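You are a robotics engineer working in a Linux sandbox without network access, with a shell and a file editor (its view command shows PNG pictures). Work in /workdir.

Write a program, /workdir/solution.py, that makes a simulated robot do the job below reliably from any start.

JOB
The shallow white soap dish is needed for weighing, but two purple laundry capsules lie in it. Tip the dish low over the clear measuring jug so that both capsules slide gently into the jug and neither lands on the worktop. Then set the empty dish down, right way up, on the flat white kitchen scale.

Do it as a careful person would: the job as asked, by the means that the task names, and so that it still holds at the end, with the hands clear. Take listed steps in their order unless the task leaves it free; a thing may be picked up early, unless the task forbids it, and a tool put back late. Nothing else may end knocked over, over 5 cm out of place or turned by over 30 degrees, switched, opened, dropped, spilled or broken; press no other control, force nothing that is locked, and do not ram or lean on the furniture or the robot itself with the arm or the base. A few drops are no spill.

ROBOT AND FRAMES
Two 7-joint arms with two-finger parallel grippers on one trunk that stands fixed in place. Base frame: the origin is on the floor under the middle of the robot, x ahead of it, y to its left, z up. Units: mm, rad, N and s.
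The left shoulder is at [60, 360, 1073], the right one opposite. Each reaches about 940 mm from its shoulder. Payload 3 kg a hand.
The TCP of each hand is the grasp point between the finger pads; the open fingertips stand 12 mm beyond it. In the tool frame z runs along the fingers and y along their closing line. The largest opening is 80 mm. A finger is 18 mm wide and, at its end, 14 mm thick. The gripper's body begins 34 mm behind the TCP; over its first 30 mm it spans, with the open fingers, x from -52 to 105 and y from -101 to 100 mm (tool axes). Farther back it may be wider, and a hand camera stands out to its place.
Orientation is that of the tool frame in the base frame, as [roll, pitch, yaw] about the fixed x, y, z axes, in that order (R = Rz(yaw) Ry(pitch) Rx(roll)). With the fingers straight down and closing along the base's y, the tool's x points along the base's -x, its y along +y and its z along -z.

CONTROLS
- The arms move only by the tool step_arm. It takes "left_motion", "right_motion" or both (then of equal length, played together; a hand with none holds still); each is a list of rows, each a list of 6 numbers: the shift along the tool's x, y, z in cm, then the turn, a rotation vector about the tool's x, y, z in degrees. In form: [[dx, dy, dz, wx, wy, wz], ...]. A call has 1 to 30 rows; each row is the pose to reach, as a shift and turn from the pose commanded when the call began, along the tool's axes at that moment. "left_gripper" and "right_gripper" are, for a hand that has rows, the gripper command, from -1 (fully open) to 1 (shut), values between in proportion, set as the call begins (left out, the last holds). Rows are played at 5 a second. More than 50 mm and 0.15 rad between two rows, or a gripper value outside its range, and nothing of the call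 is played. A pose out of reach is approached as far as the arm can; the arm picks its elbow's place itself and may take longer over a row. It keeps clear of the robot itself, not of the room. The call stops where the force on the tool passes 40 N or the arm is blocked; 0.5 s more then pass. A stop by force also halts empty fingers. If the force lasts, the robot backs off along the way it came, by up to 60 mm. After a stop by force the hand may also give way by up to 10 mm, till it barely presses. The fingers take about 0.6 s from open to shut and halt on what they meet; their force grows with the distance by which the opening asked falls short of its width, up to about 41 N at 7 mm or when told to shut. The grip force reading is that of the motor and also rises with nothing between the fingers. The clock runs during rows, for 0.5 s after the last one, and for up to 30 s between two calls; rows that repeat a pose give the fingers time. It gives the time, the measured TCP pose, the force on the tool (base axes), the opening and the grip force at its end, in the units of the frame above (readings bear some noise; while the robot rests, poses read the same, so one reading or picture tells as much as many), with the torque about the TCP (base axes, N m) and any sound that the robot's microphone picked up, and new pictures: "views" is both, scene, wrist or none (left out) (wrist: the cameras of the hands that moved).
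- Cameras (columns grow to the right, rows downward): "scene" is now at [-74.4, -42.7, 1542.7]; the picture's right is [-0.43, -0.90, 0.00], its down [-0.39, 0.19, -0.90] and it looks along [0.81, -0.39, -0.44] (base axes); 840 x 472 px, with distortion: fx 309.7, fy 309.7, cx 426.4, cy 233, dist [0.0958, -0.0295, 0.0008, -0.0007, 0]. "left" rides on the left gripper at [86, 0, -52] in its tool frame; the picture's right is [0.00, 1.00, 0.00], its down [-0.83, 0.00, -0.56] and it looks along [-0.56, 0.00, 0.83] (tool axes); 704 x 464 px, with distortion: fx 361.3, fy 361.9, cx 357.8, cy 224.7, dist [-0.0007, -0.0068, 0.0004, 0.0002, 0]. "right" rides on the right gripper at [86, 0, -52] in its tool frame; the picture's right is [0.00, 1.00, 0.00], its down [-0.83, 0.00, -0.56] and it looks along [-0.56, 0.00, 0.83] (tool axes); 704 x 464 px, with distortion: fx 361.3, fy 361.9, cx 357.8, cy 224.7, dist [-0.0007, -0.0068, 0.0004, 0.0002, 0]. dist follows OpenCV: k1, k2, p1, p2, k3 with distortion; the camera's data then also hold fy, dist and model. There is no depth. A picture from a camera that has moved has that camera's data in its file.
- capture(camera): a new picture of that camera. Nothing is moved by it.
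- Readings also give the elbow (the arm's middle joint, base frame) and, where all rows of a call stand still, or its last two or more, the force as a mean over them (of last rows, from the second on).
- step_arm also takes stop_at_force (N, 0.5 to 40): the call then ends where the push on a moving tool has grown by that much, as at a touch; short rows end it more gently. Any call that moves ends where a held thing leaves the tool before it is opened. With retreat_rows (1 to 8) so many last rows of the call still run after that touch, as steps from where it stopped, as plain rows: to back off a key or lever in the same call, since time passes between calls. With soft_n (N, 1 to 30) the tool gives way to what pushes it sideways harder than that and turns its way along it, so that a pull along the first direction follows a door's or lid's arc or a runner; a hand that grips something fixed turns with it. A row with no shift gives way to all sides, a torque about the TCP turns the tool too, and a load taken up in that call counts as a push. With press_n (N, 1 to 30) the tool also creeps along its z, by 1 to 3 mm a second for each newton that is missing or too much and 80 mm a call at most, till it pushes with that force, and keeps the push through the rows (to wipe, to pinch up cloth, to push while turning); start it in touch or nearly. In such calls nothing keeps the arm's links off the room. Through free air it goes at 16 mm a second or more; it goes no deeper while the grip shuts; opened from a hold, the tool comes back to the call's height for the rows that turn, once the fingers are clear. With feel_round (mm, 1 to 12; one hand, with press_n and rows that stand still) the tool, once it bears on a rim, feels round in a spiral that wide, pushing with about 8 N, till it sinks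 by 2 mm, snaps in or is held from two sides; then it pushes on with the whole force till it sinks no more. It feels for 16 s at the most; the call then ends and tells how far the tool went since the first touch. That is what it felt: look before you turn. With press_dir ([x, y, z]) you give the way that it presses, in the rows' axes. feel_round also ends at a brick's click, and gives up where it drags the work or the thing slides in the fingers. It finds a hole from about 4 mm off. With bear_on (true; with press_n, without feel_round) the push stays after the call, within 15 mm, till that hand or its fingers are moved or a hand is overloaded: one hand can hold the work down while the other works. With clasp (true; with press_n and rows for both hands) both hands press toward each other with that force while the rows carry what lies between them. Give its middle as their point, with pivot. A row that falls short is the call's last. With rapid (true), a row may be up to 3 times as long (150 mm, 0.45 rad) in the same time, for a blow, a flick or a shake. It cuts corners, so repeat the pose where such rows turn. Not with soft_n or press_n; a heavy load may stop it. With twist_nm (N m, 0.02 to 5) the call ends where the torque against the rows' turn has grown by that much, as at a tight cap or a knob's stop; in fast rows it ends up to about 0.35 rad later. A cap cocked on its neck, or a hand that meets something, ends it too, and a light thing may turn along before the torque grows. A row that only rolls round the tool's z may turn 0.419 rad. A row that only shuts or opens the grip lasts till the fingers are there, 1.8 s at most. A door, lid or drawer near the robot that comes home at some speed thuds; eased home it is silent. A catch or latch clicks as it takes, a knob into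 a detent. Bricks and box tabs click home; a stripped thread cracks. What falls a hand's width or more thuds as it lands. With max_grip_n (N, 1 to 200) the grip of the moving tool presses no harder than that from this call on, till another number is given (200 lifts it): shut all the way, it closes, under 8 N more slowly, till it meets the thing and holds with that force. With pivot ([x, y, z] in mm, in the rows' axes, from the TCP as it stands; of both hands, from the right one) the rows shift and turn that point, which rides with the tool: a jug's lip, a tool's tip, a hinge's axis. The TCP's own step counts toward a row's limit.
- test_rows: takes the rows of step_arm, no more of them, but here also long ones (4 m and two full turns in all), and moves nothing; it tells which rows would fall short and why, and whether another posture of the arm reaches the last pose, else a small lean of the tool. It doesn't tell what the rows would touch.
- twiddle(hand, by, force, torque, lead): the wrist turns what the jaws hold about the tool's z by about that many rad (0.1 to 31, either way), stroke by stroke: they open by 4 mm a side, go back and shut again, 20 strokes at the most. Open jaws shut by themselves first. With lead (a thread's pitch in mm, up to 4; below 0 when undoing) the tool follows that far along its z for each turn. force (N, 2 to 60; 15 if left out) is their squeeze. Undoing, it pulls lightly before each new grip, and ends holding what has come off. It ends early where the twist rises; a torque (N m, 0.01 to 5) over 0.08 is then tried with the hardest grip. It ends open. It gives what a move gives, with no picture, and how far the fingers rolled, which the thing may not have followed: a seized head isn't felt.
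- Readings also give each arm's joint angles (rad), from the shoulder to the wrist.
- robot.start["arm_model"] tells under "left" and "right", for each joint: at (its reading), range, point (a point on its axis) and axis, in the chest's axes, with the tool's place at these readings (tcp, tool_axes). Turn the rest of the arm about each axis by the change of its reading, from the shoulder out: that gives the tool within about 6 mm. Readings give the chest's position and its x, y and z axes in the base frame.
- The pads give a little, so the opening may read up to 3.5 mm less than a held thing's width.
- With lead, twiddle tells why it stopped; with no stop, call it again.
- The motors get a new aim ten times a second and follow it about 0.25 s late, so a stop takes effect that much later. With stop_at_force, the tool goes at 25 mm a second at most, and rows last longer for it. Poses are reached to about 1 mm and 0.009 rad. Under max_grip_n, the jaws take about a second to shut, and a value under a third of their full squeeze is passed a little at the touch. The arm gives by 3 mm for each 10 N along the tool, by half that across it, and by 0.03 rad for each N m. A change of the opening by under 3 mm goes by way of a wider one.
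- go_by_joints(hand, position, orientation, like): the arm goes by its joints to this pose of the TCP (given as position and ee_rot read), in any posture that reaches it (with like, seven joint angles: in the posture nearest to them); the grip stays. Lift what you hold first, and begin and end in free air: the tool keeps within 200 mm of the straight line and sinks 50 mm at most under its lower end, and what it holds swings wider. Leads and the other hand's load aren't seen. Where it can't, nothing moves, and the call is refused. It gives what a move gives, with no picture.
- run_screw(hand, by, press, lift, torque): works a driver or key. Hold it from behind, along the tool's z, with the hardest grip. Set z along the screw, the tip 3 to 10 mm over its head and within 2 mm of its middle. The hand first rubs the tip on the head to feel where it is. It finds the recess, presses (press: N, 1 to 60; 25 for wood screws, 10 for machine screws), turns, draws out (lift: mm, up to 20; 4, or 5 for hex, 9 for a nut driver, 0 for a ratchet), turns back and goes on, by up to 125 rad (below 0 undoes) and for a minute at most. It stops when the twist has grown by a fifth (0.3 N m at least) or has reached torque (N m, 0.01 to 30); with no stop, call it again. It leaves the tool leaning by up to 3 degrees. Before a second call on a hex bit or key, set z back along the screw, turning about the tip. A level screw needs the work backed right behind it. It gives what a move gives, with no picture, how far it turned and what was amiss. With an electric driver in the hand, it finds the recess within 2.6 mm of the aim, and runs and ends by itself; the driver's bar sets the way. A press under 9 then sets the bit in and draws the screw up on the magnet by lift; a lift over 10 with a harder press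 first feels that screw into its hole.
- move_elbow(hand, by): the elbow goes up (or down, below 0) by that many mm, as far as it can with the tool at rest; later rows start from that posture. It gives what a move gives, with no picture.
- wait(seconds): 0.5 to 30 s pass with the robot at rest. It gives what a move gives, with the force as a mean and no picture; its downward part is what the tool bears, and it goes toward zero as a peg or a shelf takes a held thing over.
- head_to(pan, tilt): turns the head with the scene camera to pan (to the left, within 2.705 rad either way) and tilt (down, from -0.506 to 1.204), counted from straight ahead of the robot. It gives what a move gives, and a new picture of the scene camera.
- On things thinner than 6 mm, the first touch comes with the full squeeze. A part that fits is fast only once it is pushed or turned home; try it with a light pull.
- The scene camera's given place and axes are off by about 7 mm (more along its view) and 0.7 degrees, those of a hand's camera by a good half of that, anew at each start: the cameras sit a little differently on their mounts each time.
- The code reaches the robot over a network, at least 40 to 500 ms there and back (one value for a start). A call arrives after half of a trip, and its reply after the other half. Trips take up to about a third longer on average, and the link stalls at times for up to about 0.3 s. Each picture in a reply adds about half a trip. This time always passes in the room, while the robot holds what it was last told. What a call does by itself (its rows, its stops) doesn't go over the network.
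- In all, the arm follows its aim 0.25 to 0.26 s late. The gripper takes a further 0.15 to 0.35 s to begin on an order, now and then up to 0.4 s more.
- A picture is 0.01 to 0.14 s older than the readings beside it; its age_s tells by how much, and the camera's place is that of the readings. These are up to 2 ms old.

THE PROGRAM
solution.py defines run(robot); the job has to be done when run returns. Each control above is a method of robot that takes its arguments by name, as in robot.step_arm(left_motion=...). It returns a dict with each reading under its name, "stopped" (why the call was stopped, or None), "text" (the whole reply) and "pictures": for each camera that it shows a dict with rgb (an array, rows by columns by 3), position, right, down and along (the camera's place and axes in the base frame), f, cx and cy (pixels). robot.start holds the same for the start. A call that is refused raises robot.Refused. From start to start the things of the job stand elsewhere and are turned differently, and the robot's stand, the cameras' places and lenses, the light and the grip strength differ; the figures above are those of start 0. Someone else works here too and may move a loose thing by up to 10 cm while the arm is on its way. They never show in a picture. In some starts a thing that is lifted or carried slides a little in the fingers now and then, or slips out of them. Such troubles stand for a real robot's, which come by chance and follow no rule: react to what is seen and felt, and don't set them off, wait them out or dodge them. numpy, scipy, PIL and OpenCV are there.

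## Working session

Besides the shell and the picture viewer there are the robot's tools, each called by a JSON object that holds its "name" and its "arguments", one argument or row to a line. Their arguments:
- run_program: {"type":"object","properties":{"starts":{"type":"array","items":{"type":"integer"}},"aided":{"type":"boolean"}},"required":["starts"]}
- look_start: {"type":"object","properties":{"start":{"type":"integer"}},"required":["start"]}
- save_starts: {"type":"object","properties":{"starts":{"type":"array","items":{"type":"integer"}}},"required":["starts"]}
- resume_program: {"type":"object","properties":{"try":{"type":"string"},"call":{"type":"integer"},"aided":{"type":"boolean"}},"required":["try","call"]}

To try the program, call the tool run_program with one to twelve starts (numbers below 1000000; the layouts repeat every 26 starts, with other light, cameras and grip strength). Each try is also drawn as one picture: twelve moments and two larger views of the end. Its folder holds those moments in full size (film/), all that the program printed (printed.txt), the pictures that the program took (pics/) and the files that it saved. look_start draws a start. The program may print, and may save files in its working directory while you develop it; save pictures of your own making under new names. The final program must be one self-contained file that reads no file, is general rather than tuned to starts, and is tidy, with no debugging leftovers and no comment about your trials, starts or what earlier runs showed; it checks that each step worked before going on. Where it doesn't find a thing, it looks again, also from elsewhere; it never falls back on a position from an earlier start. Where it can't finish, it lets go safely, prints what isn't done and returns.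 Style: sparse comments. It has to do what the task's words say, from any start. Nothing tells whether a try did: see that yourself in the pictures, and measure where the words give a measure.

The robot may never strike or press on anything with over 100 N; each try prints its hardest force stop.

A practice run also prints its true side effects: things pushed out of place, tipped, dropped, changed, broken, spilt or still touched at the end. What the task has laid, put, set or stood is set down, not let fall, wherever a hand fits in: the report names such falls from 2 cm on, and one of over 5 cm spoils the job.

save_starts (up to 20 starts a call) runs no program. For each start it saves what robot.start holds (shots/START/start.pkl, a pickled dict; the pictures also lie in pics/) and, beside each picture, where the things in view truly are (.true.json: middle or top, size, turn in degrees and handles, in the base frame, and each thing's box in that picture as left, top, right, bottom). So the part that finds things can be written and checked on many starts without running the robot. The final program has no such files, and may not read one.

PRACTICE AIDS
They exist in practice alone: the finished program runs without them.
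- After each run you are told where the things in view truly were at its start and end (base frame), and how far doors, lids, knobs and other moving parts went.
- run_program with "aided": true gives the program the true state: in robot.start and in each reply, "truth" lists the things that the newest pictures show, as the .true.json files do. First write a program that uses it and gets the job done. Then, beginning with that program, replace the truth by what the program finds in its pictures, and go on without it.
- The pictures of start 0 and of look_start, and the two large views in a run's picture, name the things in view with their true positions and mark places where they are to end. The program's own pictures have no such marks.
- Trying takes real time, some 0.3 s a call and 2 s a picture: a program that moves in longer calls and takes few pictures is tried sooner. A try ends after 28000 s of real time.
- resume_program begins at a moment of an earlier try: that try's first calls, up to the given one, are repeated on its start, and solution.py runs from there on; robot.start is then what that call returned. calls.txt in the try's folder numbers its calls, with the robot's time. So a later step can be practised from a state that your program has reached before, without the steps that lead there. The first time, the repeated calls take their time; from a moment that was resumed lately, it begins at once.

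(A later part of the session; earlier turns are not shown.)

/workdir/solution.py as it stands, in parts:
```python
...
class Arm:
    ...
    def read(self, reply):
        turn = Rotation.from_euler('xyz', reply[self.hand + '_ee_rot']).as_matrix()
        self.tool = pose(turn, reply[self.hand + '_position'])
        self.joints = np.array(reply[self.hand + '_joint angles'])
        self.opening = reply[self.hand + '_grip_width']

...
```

{"name": "run_program", "arguments": {
  "starts": [253,254,255,256,257,258,259,260,261,262,263,264],
  "aided": false
}}

```text
start 253: the program ran to its end; ended at 68 s after 38 calls; force stops 0; side effects: none; picture: runs/028_start253/film.png
truly, at the start (base frame, mm): soap dish middle [639.0, -139.0, 922.0], turned 45.0 degrees; measuring jug middle [687.0, -282.0, 982.0], turned 39.0 degrees; laundry capsule middle [624.0, -154.0, 929.0], turned 45.0 degrees; laundry capsule middle [655.0, -123.0, 929.0], turned 45.0 degrees; kitchen scale pan top [836.0, -53.0, 928.0], turned -135.0 degrees; tap spout middle [568.0, -705.0, 1182.0], turned to 0.0 degrees (shut 0.0, open 60.0)
truly, at the end (base frame, mm): soap dish middle [833.0, -54.0, 940.0], turned 104.0 degrees; measuring jug middle [687.0, -279.0, 982.0], turned 38.0 degrees; laundry capsule middle [695.0, -295.0, 923.0], turned 172.0 degrees; laundry capsule middle [655.0, -290.0, 932.0], turned 172.0 degrees; kitchen scale pan top [836.0, -53.0, 928.0], turned -135.0 degrees; kitchen scale tare button middle [723.0, -18.0, 929.0], slid to -0.0 (shut 0.0, open 2.0); kitchen scale middle [823.0, -40.0, 919.0], turned -135.0 degrees
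truly, parts that move: tap spout turns from 0 (shut) to 60 (open) degrees: 0 at the start, 0 to 0 on the way, 0 at the end; kitchen scale tare button slides from 0 (shut) to 2 (open) mm: -0 at the start, -0 to -0 on the way, -0 at the end; top laundry counter drawer slides from 0 (shut) to 475 (open) mm: 0 at the start, 0 to 0 on the way, 0 at the end; second laundry counter drawer slides from 0 (shut) to 475 (open) mm: 0 at the start, 0 to 0 on the way, 0 at the end; tap lever turns from 0 (shut) to 40 (open) degrees: -0 at the start, -0 to -0 on the way, -0 at the end
The capsules are in the jug and the empty dish stands on the scale.

start 254: the program ran to its end; ended at 77 s after 39 calls; force stops 0; side effects: none; picture: runs/028_start254/film.png
truly, at the start (base frame, mm): soap dish middle [612.0, -160.0, 922.0], turned 45.0 degrees; measuring jug middle [665.0, -328.0, 982.0], turned 50.0 degrees; laundry capsule middle [597.0, -175.0, 929.0], turned 45.0 degrees; laundry capsule middle [628.0, -144.0, 929.0], turned 45.0 degrees; kitchen scale pan top [809.0, -74.0, 928.0], turned -135.0 degrees; tap spout middle [603.0, -741.0, 1182.0], turned to 0.0 degrees (shut 0.0, open 60.0)
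truly, at the end (base frame, mm): soap dish middle [810.0, -75.0, 940.0], turned 135.0 degrees; measuring jug middle [665.0, -328.0, 982.0], turned 50.0 degrees; laundry capsule middle [676.0, -333.0, 923.0], turned -173.0 degrees; laundry capsule middle [639.0, -359.0, 934.0], turned -17.0 degrees; kitchen scale pan top [809.0, -74.0, 928.0], turned -135.0 degrees; kitchen scale tare button middle [696.0, -39.0, 929.0], slid to -0.0 (shut 0.0, open 2.0); kitchen scale middle [796.0, -61.0, 919.0], turned -135.0 degrees
truly, parts that move: tap spout turns from 0 (shut) to 60 (open) degrees: 0 at the start, 0 to 0 on the way, 0 at the end; kitchen scale tare button slides from 0 (shut) to 2 (open) mm: -0 at the start, -0 to -0 on the way, -0 at the end; top laundry counter drawer slides from 0 (shut) to 475 (open) mm: 0 at the start, 0 to 0 on the way, 0 at the end; second laundry counter drawer slides from 0 (shut) to 475 (open) mm: 0 at the start, 0 to 0 on the way, 0 at the end; tap lever turns from 0 (shut) to 40 (open) degrees: -0 at the start, -0 to -0 on the way, -0 at the end
The capsules are in the jug and the empty dish stands on the scale.

start 255: the program ran to its end; ended at 103 s after 54 calls; force stops 0; side effects: none; picture: runs/028_start255/film.png
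truly, at the start (base frame, mm): soap dish middle [581.0, -199.0, 922.0], turned 45.0 degrees; measuring jug middle [721.0, -370.0, 982.0], turned 133.0 degrees; laundry capsule middle [565.0, -214.0, 929.0], turned 45.0 degrees; laundry capsule middle [596.0, -183.0, 929.0], turned 45.0 degrees; kitchen scale pan top [777.0, -112.0, 928.0], turned -135.0 degrees
truly, at the end (base frame, mm): soap dish middle [777.0, -116.0, 940.0], turned 134.0 degrees; measuring jug middle [722.0, -369.0, 982.0], turned 133.0 degrees; laundry capsule middle [748.0, -391.0, 923.0], turned 170.0 degrees; laundry capsule middle [711.0, -373.0, 923.0], turned 167.0 degrees; kitchen scale pan top [777.0, -112.0, 928.0], turned -135.0 degrees; kitchen scale tare button middle [665.0, -78.0, 929.0], slid to -0.0 (shut 0.0, open 2.0); kitchen scale middle [764.0, -100.0, 919.0], turned -135.0 degrees; sponge middle [870.0, -446.0, 926.0]
truly, parts that move: kitchen scale tare button slides from 0 (shut) to 2 (open) mm: -0 at the start, -0 to -0 on the way, -0 at the end; top laundry counter drawer slides from 0 (shut) to 475 (open) mm: 0 at the start, 0 to 0 on the way, 0 at the end; second laundry counter drawer slides from 0 (shut) to 475 (open) mm: 0 at the start, 0 to 0 on the way, 0 at the end; tap spout turns from 0 (shut) to 60 (open) degrees: 0 at the start, 0 to 0 on the way, 0 at the end; tap lever turns from 0 (shut) to 40 (open) degrees: -0 at the start, -0 to -0 on the way, -0 at the end
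Setback: stopped in row 9 (right hand): the held thing left the tool; the commanded pose is now the measured one
The capsules are in the jug and the empty dish stands on the scale.

start 256: the program ran to its end; ended at 93 s after 39 calls; force stops 0; side effects: none; picture: runs/028_start256/film.png
truly, at the start (base frame, mm): soap dish middle [578.0, -199.0, 922.0], turned 45.0 degrees; measuring jug middle [730.0, -361.0, 982.0], turned -8.0 degrees; laundry capsule middle [563.0, -215.0, 929.0], turned 45.0 degrees; laundry capsule middle [594.0, -184.0, 929.0], turned 45.0 degrees; kitchen scale pan top [775.0, -113.0, 928.0], turned -135.0 degrees; tap spout middle [568.0, -705.0, 1182.0], turned to 0.0 degrees (shut 0.0, open 60.0)
truly, at the end (base frame, mm): soap dish middle [775.0, -113.0, 940.0], turned 135.0 degrees; measuring jug middle [730.0, -356.0, 982.0], turned -7.0 degrees; laundry capsule middle [725.0, -381.0, 932.0], turned 37.0 degrees; laundry capsule middle [703.0, -350.0, 923.0], turned 145.0 degrees; kitchen scale pan top [775.0, -113.0, 928.0], turned -135.0 degrees; kitchen scale tare button middle [663.0, -78.0, 929.0], slid to -0.0 (shut 0.0, open 2.0); kitchen scale middle [762.0, -100.0, 919.0], turned -135.0 degrees; tap spout middle [568.0, -705.0, 1182.0], turned to 0.0 degrees (shut 0.0, open 60.0); sponge middle [868.0, -447.0, 926.0]
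truly, parts that move: tap spout turns from 0 (shut) to 60 (open) degrees: 0 at the start, 0 to 0 on the way, 0 at the end; kitchen scale tare button slides from 0 (shut) to 2 (open) mm: -0 at the start, -0 to -0 on the way, -0 at the end; top laundry counter drawer slides from 0 (shut) to 475 (open) mm: 0 at the start, 0 to 0 on the way, 0 at the end; second laundry counter drawer slides from 0 (shut) to 475 (open) mm: 0 at the start, 0 to 0 on the way, 0 at the end; tap lever turns from 0 (shut) to 40 (open) degrees: -0 at the start, -0 to -0 on the way, -0 at the end
The capsules are in the jug and the empty dish stands on the scale.

start 257: the program ran to its end; ended at 83 s after 39 calls; force stops 0; side effects: none; picture: runs/028_start257/film.png
truly, at the start (base frame, mm): soap dish middle [590.0, -137.0, 922.0], turned 45.0 degrees; measuring jug middle [787.0, -298.0, 982.0], turned 40.0 degrees; laundry capsule middle [574.0, -153.0, 929.0], turned 45.0 degrees; laundry capsule middle [605.0, -122.0, 929.0], turned 45.0 degrees; kitchen scale pan top [786.0, -51.0, 928.0], turned -135.0 degrees; tap spout middle [603.0, -741.0, 1182.0], turned to 0.0 degrees (shut 0.0, open 60.0)
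truly, at the end (base frame, mm): soap dish middle [787.0, -56.0, 940.0], turned 134.0 degrees; measuring jug middle [786.0, -298.0, 982.0], turned 40.0 degrees; laundry capsule middle [795.0, -301.0, 932.0], turned -54.0 degrees; laundry capsule middle [755.0, -304.0, 923.0], turned 147.0 degrees; kitchen scale pan top [786.0, -51.0, 928.0], turned -135.0 degrees; kitchen scale tare button middle [674.0, -16.0, 929.0], slid to -0.0 (shut 0.0, open 2.0); kitchen scale middle [774.0, -38.0, 919.0], turned -135.0 degrees; sponge middle [880.0, -385.0, 926.0]
truly, parts that move: tap spout turns from 0 (shut) to 60 (open) degrees: 0 at the start, 0 to 0 on the way, 0 at the end; kitchen scale tare button slides from 0 (shut) to 2 (open) mm: -0 at the start, -0 to -0 on the way, -0 at the end; top laundry counter drawer slides from 0 (shut) to 475 (open) mm: 0 at the start, 0 to 0 on the way, 0 at the end; second laundry counter drawer slides from 0 (shut) to 475 (open) mm: 0 at the start, 0 to 0 on the way, 0 at the end
The capsules are in the jug and the empty dish stands on the scale.

start 258: the program ran to its end; ended at 71 s after 38 calls; force stops 0; side effects: none; picture: runs/028_start258/film.png
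truly, at the start (base frame, mm): soap dish middle [586.0, -262.0, 922.0], turned 45.0 degrees; measuring jug middle [724.0, -359.0, 982.0], turned 134.0 degrees; laundry capsule middle [571.0, -278.0, 929.0], turned 45.0 degrees; laundry capsule middle [602.0, -247.0, 929.0], turned 45.0 degrees; kitchen scale pan top [783.0, -176.0, 928.0], turned -135.0 degrees; tap spout middle [603.0, -740.0, 1182.0], turned to 0.0 degrees (shut 0.0, open 60.0)
truly, at the end (base frame, mm): soap dish middle [785.0, -178.0, 940.0], turned 75.0 degrees; measuring jug middle [726.0, -357.0, 982.0], turned 135.0 degrees; laundry capsule middle [756.0, -378.0, 923.0], turned 164.0 degrees; laundry capsule middle [715.0, -370.0, 923.0], turned 167.0 degrees; kitchen scale pan top [783.0, -176.0, 928.0], turned -135.0 degrees; kitchen scale tare button middle [670.0, -141.0, 929.0], slid to -0.0 (shut 0.0, open 2.0); kitchen scale middle [770.0, -163.0, 919.0], turned -135.0 degrees; tap spout middle [603.0, -740.0, 1182.0], turned to 0.0 degrees (shut 0.0, open 60.0)
truly, parts that move: tap spout turns from 0 (shut) to 60 (open) degrees: 0 at the start, 0 to 0 on the way, 0 at the end; kitchen scale tare button slides from 0 (shut) to 2 (open) mm: -0 at the start, -0 to -0 on the way, -0 at the end; top laundry counter drawer slides from 0 (shut) to 475 (open) mm: 0 at the start, 0 to 0 on the way, 0 at the end; second laundry counter drawer slides from 0 (shut) to 475 (open) mm: 0 at the start, 0 to 0 on the way, 0 at the end; tap lever turns from 0 (shut) to 40 (open) degrees: -0 at the start, -0 to -0 on the way, -0 at the end
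The capsules are in the jug and the empty dish stands on the scale.

start 259: the program ran to its end; ended at 79 s after 38 calls; force stops 0; side effects: none; picture: runs/028_start259/film.png
truly, at the start (base frame, mm): soap dish middle [622.0, -99.0, 922.0], turned 45.0 degrees; measuring jug middle [698.0, -228.0, 982.0], turned 34.0 degrees; laundry capsule middle [607.0, -115.0, 929.0], turned 45.0 degrees; laundry capsule middle [638.0, -83.0, 929.0], turned 45.0 degrees; kitchen scale pan top [819.0, -13.0, 928.0], turned -135.0 degrees
truly, at the end (base frame, mm): soap dish middle [820.0, -17.0, 940.0], turned 105.0 degrees; measuring jug middle [696.0, -227.0, 982.0], turned 34.0 degrees; laundry capsule middle [702.0, -231.0, 923.0], turned -160.0 degrees; laundry capsule middle [663.0, -245.0, 923.0], turned -157.0 degrees; kitchen scale pan top [819.0, -13.0, 928.0], turned -135.0 degrees; kitchen scale tare button middle [706.0, 22.0, 929.0], slid to -0.0 (shut 0.0, open 2.0); kitchen scale middle [806.0, 0.0, 919.0], turned -135.0 degrees
truly, parts that move: kitchen scale tare button slides from 0 (shut) to 2 (open) mm: -0 at the start, -0 to -0 on the way, -0 at the end; top laundry counter drawer slides from 0 (shut) to 475 (open) mm: 0 at the start, 0 to 0 on the way, 0 at the end; second laundry counter drawer slides from 0 (shut) to 475 (open) mm: 0 at the start, 0 to 0 on the way, 0 at the end; tap spout turns from 0 (shut) to 60 (open) degrees: 0 at the start, 0 to 0 on the way, 0 at the end
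The capsules are in the jug and the empty dish stands on the scale.

start 260: the program ran to its end; ended at 81 s after 39 calls; force stops 0; side effects: none; picture: runs/028_start260/film.png
truly, at the start (base frame, mm): soap dish middle [701.0, -148.0, 922.0], turned 45.0 degrees; measuring jug middle [844.0, -313.0, 982.0], turned 38.0 degrees; laundry capsule middle [685.0, -163.0, 929.0], turned 45.0 degrees; laundry capsule middle [716.0, -132.0, 929.0], turned 45.0 degrees; kitchen scale pan top [897.0, -62.0, 928.0], turned -135.0 degrees
truly, at the end (base frame, mm): soap dish middle [895.0, -65.0, 940.0], turned 135.0 degrees; measuring jug middle [844.0, -313.0, 982.0], turned 38.0 degrees; laundry capsule middle [852.0, -333.0, 934.0], turned -174.0 degrees; laundry capsule middle [817.0, -334.0, 923.0], turned -177.0 degrees; kitchen scale pan top [897.0, -62.0, 928.0], turned -135.0 degrees; kitchen scale tare button middle [785.0, -27.0, 929.0], slid to -0.0 (shut 0.0, open 2.0); kitchen scale middle [885.0, -49.0, 919.0], turned -135.0 degrees; sponge middle [991.0, -395.0, 926.0]
truly, parts that move: kitchen scale tare button slides from 0 (shut) to 2 (open) mm: -0 at the start, -0 to -0 on the way, -0 at the end; top laundry counter drawer slides from 0 (shut) to 475 (open) mm: 0 at the start, 0 to 0 on the way, 0 at the end; second laundry counter drawer slides from 0 (shut) to 475 (open) mm: 0 at the start, 0 to 0 on the way, 0 at the end; tap spout turns from 0 (shut) to 60 (open) degrees: 0 at the start, 0 to 0 on the way, 0 at the end
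The capsules are in the jug and the empty dish stands on the scale.

start 261: the program ran to its end; ended at 73 s after 38 calls; force stops 0; side effects: none; picture: runs/028_start261/film.png
truly, at the start (base frame, mm): soap dish middle [623.0, -170.0, 922.0], turned 45.0 degrees; measuring jug middle [708.0, -305.0, 982.0], turned 27.0 degrees; laundry capsule middle [607.0, -186.0, 929.0], turned 45.0 degrees; laundry capsule middle [639.0, -155.0, 929.0], turned 45.0 degrees; kitchen scale pan top [820.0, -84.0, 928.0], turned -135.0 degrees
truly, at the end (base frame, mm): soap dish middle [820.0, -91.0, 940.0], turned 104.0 degrees; measuring jug middle [709.0, -305.0, 982.0], turned 27.0 degrees; laundry capsule middle [709.0, -301.0, 923.0], turned 128.0 degrees; laundry capsule middle [681.0, -330.0, 923.0], turned 135.0 degrees; kitchen scale pan top [820.0, -84.0, 928.0], turned -135.0 degrees; kitchen scale tare button middle [707.0, -49.0, 929.0], slid to -0.0 (shut 0.0, open 2.0); kitchen scale middle [807.0, -71.0, 919.0], turned -135.0 degrees
truly, parts that move: kitchen scale tare button slides from 0 (shut) to 2 (open) mm: -0 at the start, -0 to -0 on the way, -0 at the end; top laundry counter drawer slides from 0 (shut) to 475 (open) mm: 0 at the start, 0 to 0 on the way, 0 at the end; second laundry counter drawer slides from 0 (shut) to 475 (open) mm: 0 at the start, 0 to 0 on the way, 0 at the end; tap spout turns from 0 (shut) to 60 (open) degrees: 0 at the start, 0 to 0 on the way, 0 at the end
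The capsules are in the jug and the empty dish stands on the scale.

start 262: the program ran to its end; ended at 69 s after 38 calls; force stops 0; side effects: none; picture: runs/028_start262/film.png
truly, at the start (base frame, mm): soap dish middle [535.0, 170.0, 922.0], turned 90.0 degrees; measuring jug middle [694.0, 144.0, 982.0], turned 93.0 degrees; laundry capsule middle [535.0, 148.0, 929.0], turned 90.0 degrees; laundry capsule middle [535.0, 192.0, 929.0], turned 90.0 degrees; kitchen scale pan top [613.0, 370.0, 928.0], turned -90.0 degrees
truly, at the end (base frame, mm): soap dish middle [613.0, 369.0, 940.0], turned 89.0 degrees; measuring jug middle [694.0, 145.0, 982.0], turned 93.0 degrees; laundry capsule middle [683.0, 132.0, 932.0], turned 90.0 degrees; laundry capsule middle [710.0, 140.0, 932.0], turned 68.0 degrees; kitchen scale pan top [613.0, 370.0, 928.0], turned -90.0 degrees; kitchen scale tare button middle [509.0, 315.0, 929.0], slid to -0.0 (shut 0.0, open 2.0); kitchen scale middle [595.0, 370.0, 919.0], turned -90.0 degrees; scrubbing brush middle [811.0, 433.0, 952.0], turned -100.0 degrees
truly, parts that move: kitchen scale tare button slides from 0 (shut) to 2 (open) mm: -0 at the start, -0 to -0 on the way, -0 at the end; top laundry counter drawer slides from 0 (shut) to 475 (open) mm: 0 at the start, 0 to 0 on the way, 0 at the end; second laundry counter drawer slides from 0 (shut) to 475 (open) mm: 0 at the start, 0 to 0 on the way, 0 at the end; tap spout turns from 0 (shut) to 60 (open) degrees: 0 at the start, 0 to 0 on the way, 0 at the end
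The capsules are in the jug and the empty dish stands on the scale.

start 263: the program ran to its end; ended at 73 s after 39 calls; force stops 0; side effects: none; picture: runs/028_start263/film.png
truly, at the start (base frame, mm): soap dish middle [609.0, -156.0, 922.0], turned 45.0 degrees; measuring jug middle [725.0, -378.0, 982.0], turned 22.0 degrees; laundry capsule middle [593.0, -172.0, 929.0], turned 45.0 degrees; laundry capsule middle [624.0, -141.0, 929.0], turned 45.0 degrees; kitchen scale pan top [805.0, -70.0, 928.0], turned -135.0 degrees; tap spout middle [603.0, -740.0, 1182.0], turned to 0.0 degrees (shut 0.0, open 60.0)
truly, at the end (base frame, mm): soap dish middle [800.0, -69.0, 940.0], turned 135.0 degrees; measuring jug middle [724.0, -377.0, 982.0], turned 22.0 degrees; laundry capsule middle [733.0, -383.0, 923.0], turned 178.0 degrees; laundry capsule middle [688.0, -397.0, 934.0], turned -11.0 degrees; kitchen scale pan top [805.0, -70.0, 928.0], turned -135.0 degrees; kitchen scale tare button middle [693.0, -35.0, 929.0], slid to -0.0 (shut 0.0, open 2.0); kitchen scale middle [793.0, -57.0, 919.0], turned -135.0 degrees; sponge middle [899.0, -404.0, 926.0]
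truly, parts that move: tap spout turns from 0 (shut) to 60 (open) degrees: 0 at the start, 0 to 0 on the way, 0 at the end; kitchen scale tare button slides from 0 (shut) to 2 (open) mm: -0 at the start, -0 to -0 on the way, -0 at the end; top laundry counter drawer slides from 0 (shut) to 475 (open) mm: 0 at the start, 0 to 0 on the way, 0 at the end; second laundry counter drawer slides from 0 (shut) to 475 (open) mm: 0 at the start, 0 to 0 on the way, 0 at the end; tap lever turns from 0 (shut) to 40 (open) degrees: -0 at the start, -0 to -0 on the way, -0 at the end
The capsules are in the jug and the empty dish stands on the scale.

start 264: the program ran to its end; ended at 75 s after 39 calls; force stops 0; side effects: none; picture: runs/028_start264/film.png
truly, at the start (base frame, mm): soap dish middle [675.0, -174.0, 922.0], turned 45.0 degrees; measuring jug middle [747.0, -404.0, 982.0], turned -73.0 degrees; laundry capsule middle [659.0, -190.0, 929.0], turned 45.0 degrees; laundry capsule middle [690.0, -159.0, 929.0], turned 45.0 degrees; kitchen scale pan top [871.0, -88.0, 928.0], turned -135.0 degrees; tap spout middle [603.0, -741.0, 1182.0], turned to 0.0 degrees (shut 0.0, open 60.0)
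truly, at the end (base frame, mm): soap dish middle [872.0, -91.0, 940.0], turned 134.0 degrees; measuring jug middle [746.0, -403.0, 982.0], turned -73.0 degrees; laundry capsule middle [719.0, -394.0, 923.0], turned -166.0 degrees; laundry capsule middle [761.0, -379.0, 923.0], turned 20.0 degrees; kitchen scale pan top [871.0, -88.0, 928.0], turned -135.0 degrees; kitchen scale tare button middle [759.0, -53.0, 929.0], slid to -0.0 (shut 0.0, open 2.0); kitchen scale middle [858.0, -75.0, 919.0], turned -135.0 degrees
truly, parts that move: tap spout turns from 0 (shut) to 60 (open) degrees: 0 at the start, 0 to 0 on the way, 0 at the end; kitchen scale tare button slides from 0 (shut) to 2 (open) mm: -0 at the start, -0 to -0 on the way, -0 at the end; top laundry counter drawer slides from 0 (shut) to 475 (open) mm: 0 at the start, 0 to 0 on the way, 0 at the end; second laundry counter drawer slides from 0 (shut) to 475 (open) mm: 0 at the start, 0 to 0 on the way, 0 at the end; tap lever turns from 0 (shut) to 40 (open) degrees: -0 at the start, -0 to -0 on the way, -0 at the end
The capsules are in the jug and the empty dish stands on the scale.
```

```bash
cd /workdir && wc -l solution.py && ls runs | tail -15 && python3 -c "import ast;ast.parse(open('solution.py').read());print('ok')" && grep -n "open(\|np.load\|pickle\|truth" solution.py | head
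```

```text
1108 solution.py
027_start250
027_start251
027_start252
028_start253
028_start254
028_start255
028_start256
028_start257
028_start258
028_start259
028_start260
028_start261
028_start262
028_start263
028_start264
ok
```

View /workdir/runs/028_start255/film.png

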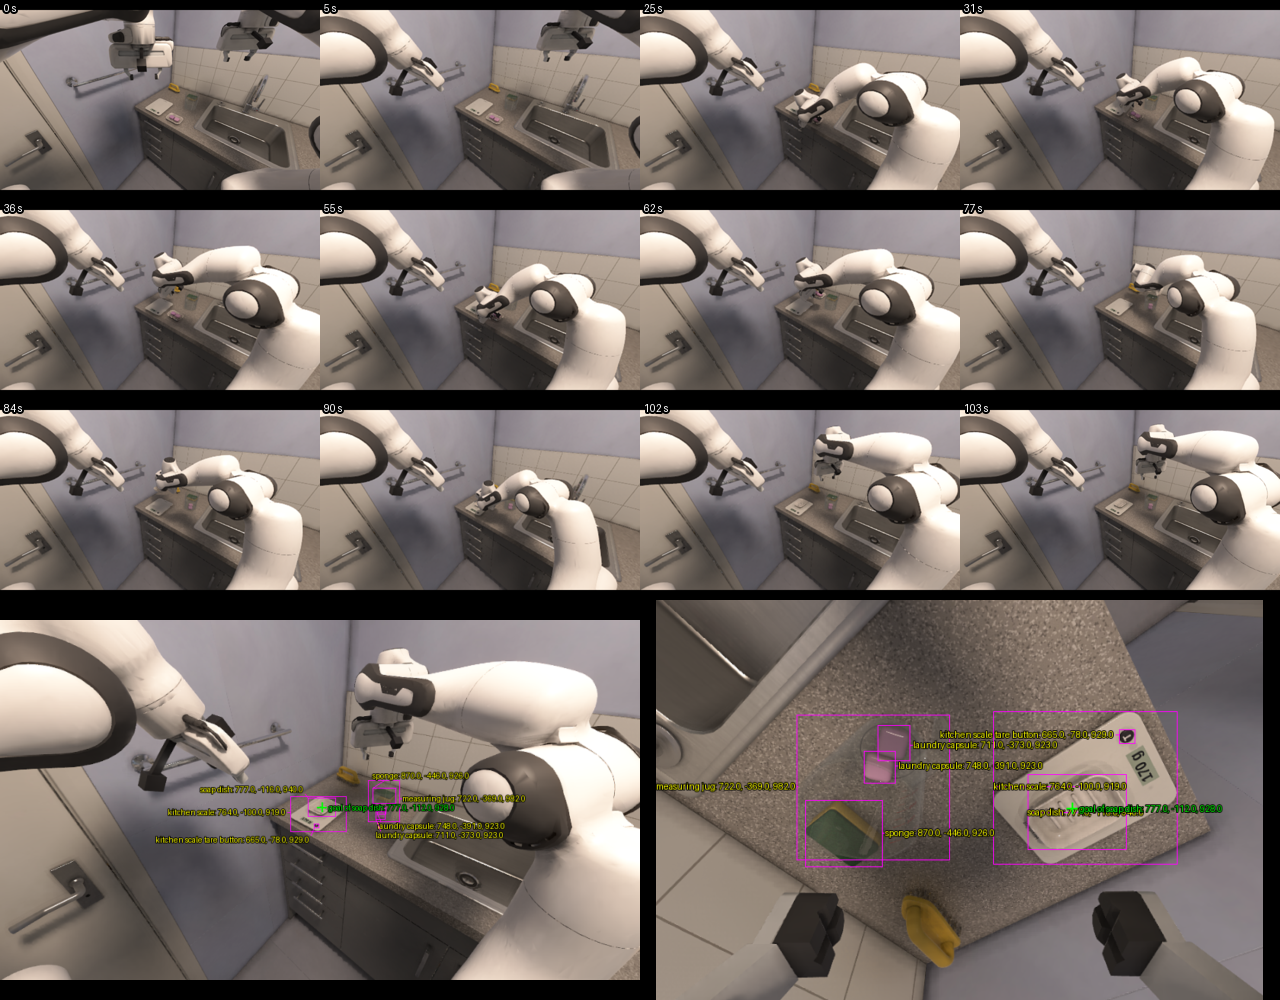

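{"name": "run_program", "arguments": {
  "starts": [265,266,267,268,269,270,271,272,273,274,275,276]
}}

```text
start 265: the program ran to its end; ended at 66 s after 38 calls; force stops 0; side effects: none; picture: runs/029_start265/film.png
truly, at the start (base frame, mm): soap dish middle [498.0, 270.0, 922.0], turned 90.0 degrees; measuring jug middle [661.0, 250.0, 982.0], turned -92.0 degrees; laundry capsule middle [498.0, 248.0, 929.0], turned 90.0 degrees; laundry capsule middle [498.0, 292.0, 929.0], turned 90.0 degrees; kitchen scale pan top [576.0, 470.0, 928.0], turned -90.0 degrees; kitchen scale tare button middle [472.0, 415.0, 929.0], slid to -0.0 (shut 0.0, open 2.0)
truly, at the end (base frame, mm): soap dish middle [578.0, 468.0, 940.0], turned 90.0 degrees; measuring jug middle [663.0, 248.0, 982.0], turned -92.0 degrees; laundry capsule middle [641.0, 258.0, 923.0], turned 11.0 degrees; laundry capsule middle [682.0, 273.0, 923.0], turned 23.0 degrees; kitchen scale pan top [576.0, 470.0, 928.0], turned -90.0 degrees; kitchen scale tare button middle [472.0, 415.0, 929.0], slid to -0.0 (shut 0.0, open 2.0); kitchen scale middle [558.0, 470.0, 919.0], turned -90.0 degrees
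truly, parts that move: kitchen scale tare button slides from 0 (shut) to 2 (open) mm: -0 at the start, -0 to -0 on the way, -0 at the end; top laundry counter drawer slides from 0 (shut) to 475 (open) mm: 0 at the start, 0 to 0 on the way, 0 at the end; second laundry counter drawer slides from 0 (shut) to 475 (open) mm: 0 at the start, 0 to 0 on the way, 0 at the end
The capsules are in the jug and the empty dish stands on the scale.

start 266: the program ran to its end; ended at 72 s after 39 calls; force stops 0; side effects: none; picture: runs/029_start266/film.png
truly, at the start (base frame, mm): soap dish middle [579.0, -197.0, 922.0], turned 45.0 degrees; measuring jug middle [677.0, -383.0, 982.0], turned -95.0 degrees; laundry capsule middle [564.0, -213.0, 929.0], turned 45.0 degrees; laundry capsule middle [595.0, -182.0, 929.0], turned 45.0 degrees; kitchen scale pan top [776.0, -111.0, 928.0], turned -135.0 degrees
truly, at the end (base frame, mm): soap dish middle [778.0, -118.0, 940.0], turned 135.0 degrees; measuring jug middle [676.0, -382.0, 982.0], turned -95.0 degrees; laundry capsule middle [699.0, -372.0, 923.0], turned 173.0 degrees; laundry capsule middle [656.0, -364.0, 923.0], turned 174.0 degrees; kitchen scale pan top [776.0, -111.0, 928.0], turned -135.0 degrees; kitchen scale tare button middle [663.0, -77.0, 929.0], slid to -0.0 (shut 0.0, open 2.0); kitchen scale middle [763.0, -98.0, 919.0], turned -135.0 degrees; sponge middle [869.0, -445.0, 926.0]
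truly, parts that move: kitchen scale tare button slides from 0 (shut) to 2 (open) mm: -0 at the start, -0 to -0 on the way, -0 at the end; top laundry counter drawer slides from 0 (shut) to 475 (open) mm: 0 at the start, 0 to 0 on the way, 0 at the end; second laundry counter drawer slides from 0 (shut) to 475 (open) mm: 0 at the start, 0 to 0 on the way, 0 at the end; tap spout turns from 0 (shut) to 60 (open) degrees: 0 at the start, 0 to 0 on the way, 0 at the end; tap lever turns from 0 (shut) to 40 (open) degrees: -0 at the start, -0 to -0 on the way, -0 at the end
The capsules are in the jug and the empty dish stands on the scale.

start 267: the program ran to its end; ended at 158 s after 79 calls; force stops 0; side effects: none; picture: runs/029_start267/film.png
truly, at the start (base frame, mm): soap dish middle [633.0, -180.0, 922.0], turned 45.0 degrees; measuring jug middle [757.0, -361.0, 982.0], turned 11.0 degrees; laundry capsule middle [617.0, -196.0, 929.0], turned 45.0 degrees; laundry capsule middle [648.0, -165.0, 929.0], turned 45.0 degrees; kitchen scale pan top [829.0, -94.0, 928.0], turned -135.0 degrees; tap spout middle [638.0, -776.0, 1182.0], turned to 0.0 degrees (shut 0.0, open 60.0)
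truly, at the end (base frame, mm): soap dish middle [830.0, -98.0, 940.0], turned 134.0 degrees; measuring jug middle [757.0, -358.0, 982.0], turned 10.0 degrees; laundry capsule middle [739.0, -336.0, 932.0], turned 154.0 degrees; laundry capsule middle [743.0, -373.0, 923.0], turned -117.0 degrees; kitchen scale pan top [829.0, -94.0, 928.0], turned -135.0 degrees; kitchen scale tare button middle [717.0, -60.0, 929.0], slid to -0.0 (shut 0.0, open 2.0); kitchen scale middle [817.0, -81.0, 919.0], turned -135.0 degrees
truly, parts that move: tap spout turns from 0 (shut) to 60 (open) degrees: 0 at the start, 0 to 0 on the way, 0 at the end; kitchen scale tare button slides from 0 (shut) to 2 (open) mm: -0 at the start, -0 to -0 on the way, -0 at the end; top laundry counter drawer slides from 0 (shut) to 475 (open) mm: 0 at the start, 0 to 0 on the way, 0 at the end; second laundry counter drawer slides from 0 (shut) to 475 (open) mm: 0 at the start, 0 to 0 on the way, 0 at the end; tap lever turns from 0 (shut) to 40 (open) degrees: -0 at the start, -0 to -0 on the way, -0 at the end
Setback: stopped in row 11 (right hand): the held thing left the tool; the commanded pose is now the measured one
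Setback: the fingers met something on their way to the dish
Setback: a capsule left no room for the fingers
The capsules are in the jug and the empty dish stands on the scale.

start 268: the program ran to its end; ended at 84 s after 39 calls; force stops 0; side effects: none; picture: runs/029_start268/film.png
truly, at the start (base frame, mm): soap dish middle [671.0, -178.0, 922.0], turned 45.0 degrees; measuring jug middle [777.0, -409.0, 982.0], turned -166.0 degrees; laundry capsule middle [655.0, -193.0, 929.0], turned 45.0 degrees; laundry capsule middle [687.0, -162.0, 929.0], turned 45.0 degrees; kitchen scale pan top [868.0, -91.0, 928.0], turned -135.0 degrees
truly, at the end (base frame, mm): soap dish middle [869.0, -91.0, 940.0], turned 134.0 degrees; measuring jug middle [777.0, -409.0, 982.0], turned -165.0 degrees; laundry capsule middle [814.0, -407.0, 923.0], turned 177.0 degrees; laundry capsule middle [772.0, -397.0, 923.0], turned 176.0 degrees; kitchen scale pan top [868.0, -91.0, 928.0], turned -135.0 degrees; kitchen scale tare button middle [755.0, -57.0, 929.0], slid to -0.0 (shut 0.0, open 2.0); kitchen scale middle [855.0, -79.0, 919.0], turned -135.0 degrees; sponge middle [961.0, -425.0, 926.0]
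truly, parts that move: kitchen scale tare button slides from 0 (shut) to 2 (open) mm: -0 at the start, -0 to -0 on the way, -0 at the end; top laundry counter drawer slides from 0 (shut) to 475 (open) mm: 0 at the start, 0 to 0 on the way, 0 at the end; second laundry counter drawer slides from 0 (shut) to 475 (open) mm: 0 at the start, 0 to 0 on the way, 0 at the end; tap spout turns from 0 (shut) to 60 (open) degrees: 0 at the start, 0 to 0 on the way, 0 at the end; tap lever turns from 0 (shut) to 40 (open) degrees: -0 at the start, -0 to -0 on the way, -0 at the end
The capsules are in the jug and the empty dish stands on the scale.

start 269: the program ran to its end; ended at 80 s after 38 calls; force stops 0; side effects: none; picture: runs/029_start269/film.png
truly, at the start (base frame, mm): soap dish middle [585.0, -133.0, 922.0], turned 45.0 degrees; measuring jug middle [695.0, -297.0, 982.0], turned -85.0 degrees; laundry capsule middle [570.0, -148.0, 929.0], turned 45.0 degrees; laundry capsule middle [601.0, -117.0, 929.0], turned 45.0 degrees; kitchen scale pan top [782.0, -47.0, 928.0], turned -135.0 degrees; tap spout middle [568.0, -705.0, 1182.0], turned to 0.0 degrees (shut 0.0, open 60.0)
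truly, at the end (base frame, mm): soap dish middle [781.0, -52.0, 940.0], turned 120.0 degrees; measuring jug middle [695.0, -295.0, 982.0], turned -85.0 degrees; laundry capsule middle [714.0, -281.0, 923.0], turned 152.0 degrees; laundry capsule middle [670.0, -276.0, 932.0], turned 140.0 degrees; kitchen scale pan top [782.0, -47.0, 928.0], turned -135.0 degrees; kitchen scale tare button middle [670.0, -12.0, 929.0], slid to -0.0 (shut 0.0, open 2.0); kitchen scale middle [769.0, -34.0, 919.0], turned -135.0 degrees
truly, parts that move: tap spout turns from 0 (shut) to 60 (open) degrees: 0 at the start, 0 to 0 on the way, 0 at the end; kitchen scale tare button slides from 0 (shut) to 2 (open) mm: -0 at the start, -0 to -0 on the way, -0 at the end; top laundry counter drawer slides from 0 (shut) to 475 (open) mm: 0 at the start, 0 to 0 on the way, 0 at the end; second laundry counter drawer slides from 0 (shut) to 475 (open) mm: 0 at the start, 0 to 0 on the way, 0 at the end; tap lever turns from 0 (shut) to 40 (open) degrees: -0 at the start, -0 to -0 on the way, -0 at the end
The capsules are in the jug and the empty dish stands on the scale.

start 270: the program ran to its end; ended at 74 s after 39 calls; force stops 0; side effects: none; picture: runs/029_start270/film.png
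truly, at the start (base frame, mm): soap dish middle [662.0, -187.0, 922.0], turned 45.0 degrees; measuring jug middle [821.0, -364.0, 982.0], turned 67.0 degrees; laundry capsule middle [646.0, -202.0, 929.0], turned 45.0 degrees; laundry capsule middle [677.0, -171.0, 929.0], turned 45.0 degrees; kitchen scale pan top [858.0, -101.0, 928.0], turned -135.0 degrees
truly, at the end (base frame, mm): soap dish middle [856.0, -105.0, 940.0], turned 135.0 degrees; measuring jug middle [820.0, -363.0, 982.0], turned 68.0 degrees; laundry capsule middle [833.0, -368.0, 932.0], turned -68.0 degrees; laundry capsule middle [793.0, -393.0, 934.0], turned -103.0 degrees; kitchen scale pan top [859.0, -101.0, 928.0], turned -135.0 degrees; kitchen scale tare button middle [746.0, -66.0, 929.0], slid to -0.0 (shut 0.0, open 2.0); kitchen scale middle [846.0, -88.0, 919.0], turned -135.0 degrees; sponge middle [952.0, -434.0, 926.0]
truly, parts that move: kitchen scale tare button slides from 0 (shut) to 2 (open) mm: -0 at the start, -0 to -0 on the way, -0 at the end; top laundry counter drawer slides from 0 (shut) to 475 (open) mm: 0 at the start, 0 to 0 on the way, 0 at the end; second laundry counter drawer slides from 0 (shut) to 475 (open) mm: 0 at the start, 0 to 0 on the way, 0 at the end; tap spout turns from 0 (shut) to 60 (open) degrees: 0 at the start, 0 to 0 on the way, 0 at the end
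The capsules are in the jug and the empty dish stands on the scale.

start 271: the program ran to its end; ended at 73 s after 38 calls; force stops 0; side effects: none; picture: runs/029_start271/film.png
truly, at the start (base frame, mm): soap dish middle [566.0, -283.0, 922.0], turned 45.0 degrees; measuring jug middle [696.0, -379.0, 982.0], turned 45.0 degrees; laundry capsule middle [550.0, -299.0, 929.0], turned 45.0 degrees; laundry capsule middle [581.0, -267.0, 929.0], turned 45.0 degrees; kitchen scale pan top [762.0, -197.0, 928.0], turned -135.0 degrees; tap spout middle [568.0, -776.0, 1182.0], turned to 0.0 degrees (shut 0.0, open 60.0)
truly, at the end (base frame, mm): soap dish middle [755.0, -203.0, 940.0], turned 44.0 degrees; measuring jug middle [698.0, -378.0, 982.0], turned 45.0 degrees; laundry capsule middle [693.0, -411.0, 932.0], turned 112.0 degrees; laundry capsule middle [662.0, -384.0, 932.0], turned -125.0 degrees; kitchen scale pan top [762.0, -197.0, 928.0], turned -135.0 degrees; kitchen scale tare button middle [650.0, -162.0, 929.0], slid to -0.0 (shut 0.0, open 2.0); kitchen scale middle [749.0, -184.0, 919.0], turned -135.0 degrees
truly, parts that move: tap spout turns from 0 (shut) to 60 (open) degrees: 0 at the start, 0 to 0 on the way, 0 at the end; kitchen scale tare button slides from 0 (shut) to 2 (open) mm: -0 at the start, -0 to -0 on the way, -0 at the end; top laundry counter drawer slides from 0 (shut) to 475 (open) mm: 0 at the start, 0 to 0 on the way, 0 at the end; second laundry counter drawer slides from 0 (shut) to 475 (open) mm: 0 at the start, 0 to 0 on the way, 0 at the end; tap lever turns from 0 (shut) to 40 (open) degrees: -0 at the start, -0 to -0 on the way, -0 at the end
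The capsules are in the jug and the empty dish stands on the scale.

start 272: the program ran to its end; ended at 72 s after 39 calls; force stops 0; side effects: none; picture: runs/029_start272/film.png
truly, at the start (base frame, mm): soap dish middle [591.0, -209.0, 922.0], turned 45.0 degrees; measuring jug middle [663.0, -377.0, 982.0], turned -13.0 degrees; laundry capsule middle [576.0, -225.0, 929.0], turned 45.0 degrees; laundry capsule middle [607.0, -194.0, 929.0], turned 45.0 degrees; kitchen scale pan top [788.0, -123.0, 928.0], turned -135.0 degrees
truly, at the end (base frame, mm): soap dish middle [786.0, -128.0, 940.0], turned 134.0 degrees; measuring jug middle [665.0, -376.0, 982.0], turned -13.0 degrees; laundry capsule middle [670.0, -379.0, 923.0], turned 130.0 degrees; laundry capsule middle [631.0, -363.0, 933.0], turned 136.0 degrees; kitchen scale pan top [788.0, -123.0, 928.0], turned -135.0 degrees; kitchen scale tare button middle [675.0, -88.0, 929.0], slid to -0.0 (shut 0.0, open 2.0); kitchen scale middle [775.0, -110.0, 919.0], turned -135.0 degrees
truly, parts that move: kitchen scale tare button slides from 0 (shut) to 2 (open) mm: -0 at the start, -0 to -0 on the way, -0 at the end; top laundry counter drawer slides from 0 (shut) to 475 (open) mm: 0 at the start, 0 to 0 on the way, 0 at the end; second laundry counter drawer slides from 0 (shut) to 475 (open) mm: 0 at the start, 0 to 0 on the way, 0 at the end; tap spout turns from 0 (shut) to 60 (open) degrees: 0 at the start, 0 to 0 on the way, 0 at the end
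The capsules are in the jug and the empty dish stands on the scale.

start 273: the program ran to its end; ended at 75 s after 39 calls; force stops 0; side effects: none; picture: runs/029_start273/film.png
truly, at the start (base frame, mm): soap dish middle [573.0, -276.0, 922.0], turned 45.0 degrees; measuring jug middle [734.0, -429.0, 982.0], turned 105.0 degrees; laundry capsule middle [557.0, -291.0, 929.0], turned 45.0 degrees; laundry capsule middle [588.0, -260.0, 929.0], turned 45.0 degrees; kitchen scale pan top [769.0, -190.0, 928.0], turned -135.0 degrees; tap spout middle [568.0, -776.0, 1182.0], turned to 0.0 degrees (shut 0.0, open 60.0)
truly, at the end (base frame, mm): soap dish middle [769.0, -189.0, 940.0], turned 134.0 degrees; measuring jug middle [735.0, -432.0, 982.0], turned 105.0 degrees; laundry capsule middle [731.0, -420.0, 934.0], turned 120.0 degrees; laundry capsule middle [750.0, -469.0, 934.0], turned 106.0 degrees; kitchen scale pan top [769.0, -190.0, 928.0], turned -135.0 degrees; kitchen scale tare button middle [657.0, -155.0, 929.0], slid to -0.0 (shut 0.0, open 2.0); kitchen scale middle [757.0, -177.0, 919.0], turned -135.0 degrees; tap spout middle [568.0, -776.0, 1182.0], turned to 0.0 degrees (shut 0.0, open 60.0); sponge middle [863.0, -523.0, 926.0]
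truly, parts that move: tap spout turns from 0 (shut) to 60 (open) degrees: 0 at the start, 0 to 0 on the way, 0 at the end; kitchen scale tare button slides from 0 (shut) to 2 (open) mm: -0 at the start, -0 to -0 on the way, -0 at the end; top laundry counter drawer slides from 0 (shut) to 475 (open) mm: 0 at the start, 0 to 0 on the way, 0 at the end; second laundry counter drawer slides from 0 (shut) to 475 (open) mm: 0 at the start, 0 to 0 on the way, 0 at the end; tap lever turns from 0 (shut) to 40 (open) degrees: -0 at the start, -0 to -0 on the way, -0 at the end
The capsules are in the jug and the empty dish stands on the scale.

start 274: the program ran to its end; ended at 76 s after 38 calls; force stops 0; side effects: none; picture: runs/029_start274/film.png
truly, at the start (base frame, mm): soap dish middle [576.0, -194.0, 922.0], turned 45.0 degrees; measuring jug middle [727.0, -306.0, 982.0], turned 142.0 degrees; laundry capsule middle [560.0, -209.0, 929.0], turned 45.0 degrees; laundry capsule middle [591.0, -178.0, 929.0], turned 45.0 degrees; kitchen scale pan top [772.0, -107.0, 928.0], turned -135.0 degrees
truly, at the end (base frame, mm): soap dish middle [772.0, -108.0, 940.0], turned 89.0 degrees; measuring jug middle [728.0, -305.0, 982.0], turned 142.0 degrees; laundry capsule middle [762.0, -314.0, 923.0], turned 176.0 degrees; laundry capsule middle [720.0, -330.0, 932.0], turned 173.0 degrees; kitchen scale pan top [772.0, -107.0, 928.0], turned -135.0 degrees; kitchen scale tare button middle [660.0, -73.0, 929.0], slid to -0.0 (shut 0.0, open 2.0); kitchen scale middle [759.0, -95.0, 919.0], turned -135.0 degrees; sponge middle [865.0, -441.0, 926.0]
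truly, parts that move: kitchen scale tare button slides from 0 (shut) to 2 (open) mm: -0 at the start, -0 to -0 on the way, -0 at the end; top laundry counter drawer slides from 0 (shut) to 475 (open) mm: 0 at the start, 0 to 0 on the way, 0 at the end; second laundry counter drawer slides from 0 (shut) to 475 (open) mm: 0 at the start, 0 to 0 on the way, 0 at the end; tap spout turns from 0 (shut) to 60 (open) degrees: 0 at the start, 0 to 0 on the way, 0 at the end
The capsules are in the jug and the empty dish stands on the scale.

start 275: the program ran to its end; ended at 74 s after 38 calls; force stops 0; side effects: none; picture: runs/029_start275/film.png
truly, at the start (base frame, mm): soap dish middle [586.0, -204.0, 922.0], turned 45.0 degrees; measuring jug middle [698.0, -325.0, 982.0], turned 36.0 degrees; laundry capsule middle [571.0, -220.0, 929.0], turned 45.0 degrees; laundry capsule middle [602.0, -189.0, 929.0], turned 45.0 degrees; kitchen scale pan top [783.0, -118.0, 928.0], turned -135.0 degrees; tap spout middle [568.0, -776.0, 1182.0], turned to 0.0 degrees (shut 0.0, open 60.0)
truly, at the end (base frame, mm): soap dish middle [782.0, -119.0, 940.0], turned 119.0 degrees; measuring jug middle [698.0, -323.0, 982.0], turned 36.0 degrees; laundry capsule middle [705.0, -329.0, 934.0], turned -154.0 degrees; laundry capsule middle [674.0, -336.0, 934.0], turned -109.0 degrees; kitchen scale pan top [783.0, -118.0, 928.0], turned -135.0 degrees; kitchen scale tare button middle [670.0, -84.0, 929.0], slid to -0.0 (shut 0.0, open 2.0); kitchen scale middle [770.0, -106.0, 919.0], turned -135.0 degrees
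truly, parts that move: tap spout turns from 0 (shut) to 60 (open) degrees: 0 at the start, 0 to 0 on the way, 0 at the end; kitchen scale tare button slides from 0 (shut) to 2 (open) mm: -0 at the start, -0 to -0 on the way, -0 at the end; top laundry counter drawer slides from 0 (shut) to 475 (open) mm: 0 at the start, 0 to 0 on the way, 0 at the end; second laundry counter drawer slides from 0 (shut) to 475 (open) mm: 0 at the start, 0 to 0 on the way, 0 at the end
The capsules are in the jug and the empty dish stands on the scale.

start 276: the program ran to its end; ended at 70 s after 38 calls; force stops 0; side effects: none; picture: runs/029_start276/film.png
truly, at the start (base frame, mm): soap dish middle [679.0, -169.0, 922.0], turned 45.0 degrees; measuring jug middle [779.0, -315.0, 982.0], turned 132.0 degrees; laundry capsule middle [664.0, -185.0, 929.0], turned 45.0 degrees; laundry capsule middle [695.0, -154.0, 929.0], turned 45.0 degrees; kitchen scale pan top [876.0, -83.0, 928.0], turned -135.0 degrees; tap spout middle [603.0, -741.0, 1182.0], turned to 0.0 degrees (shut 0.0, open 60.0)
truly, at the end (base frame, mm): soap dish middle [876.0, -80.0, 940.0], turned 120.0 degrees; measuring jug middle [779.0, -314.0, 982.0], turned 132.0 degrees; laundry capsule middle [791.0, -318.0, 923.0], turned -157.0 degrees; laundry capsule middle [791.0, -308.0, 942.0], turned 47.0 degrees; kitchen scale pan top [876.0, -83.0, 928.0], turned -135.0 degrees; kitchen scale tare button middle [764.0, -48.0, 929.0], slid to -0.0 (shut 0.0, open 2.0); kitchen scale middle [863.0, -70.0, 919.0], turned -135.0 degrees
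truly, parts that move: tap spout turns from 0 (shut) to 60 (open) degrees: 0 at the start, 0 to 0 on the way, 0 at the end; kitchen scale tare button slides from 0 (shut) to 2 (open) mm: -0 at the start, -0 to -0 on the way, -0 at the end; top laundry counter drawer slides from 0 (shut) to 475 (open) mm: 0 at the start, 0 to 0 on the way, 0 at the end; second laundry counter drawer slides from 0 (shut) to 475 (open) mm: 0 at the start, 0 to 0 on the way, 0 at the end
The capsules are in the jug and the empty dish stands on the scale.
```

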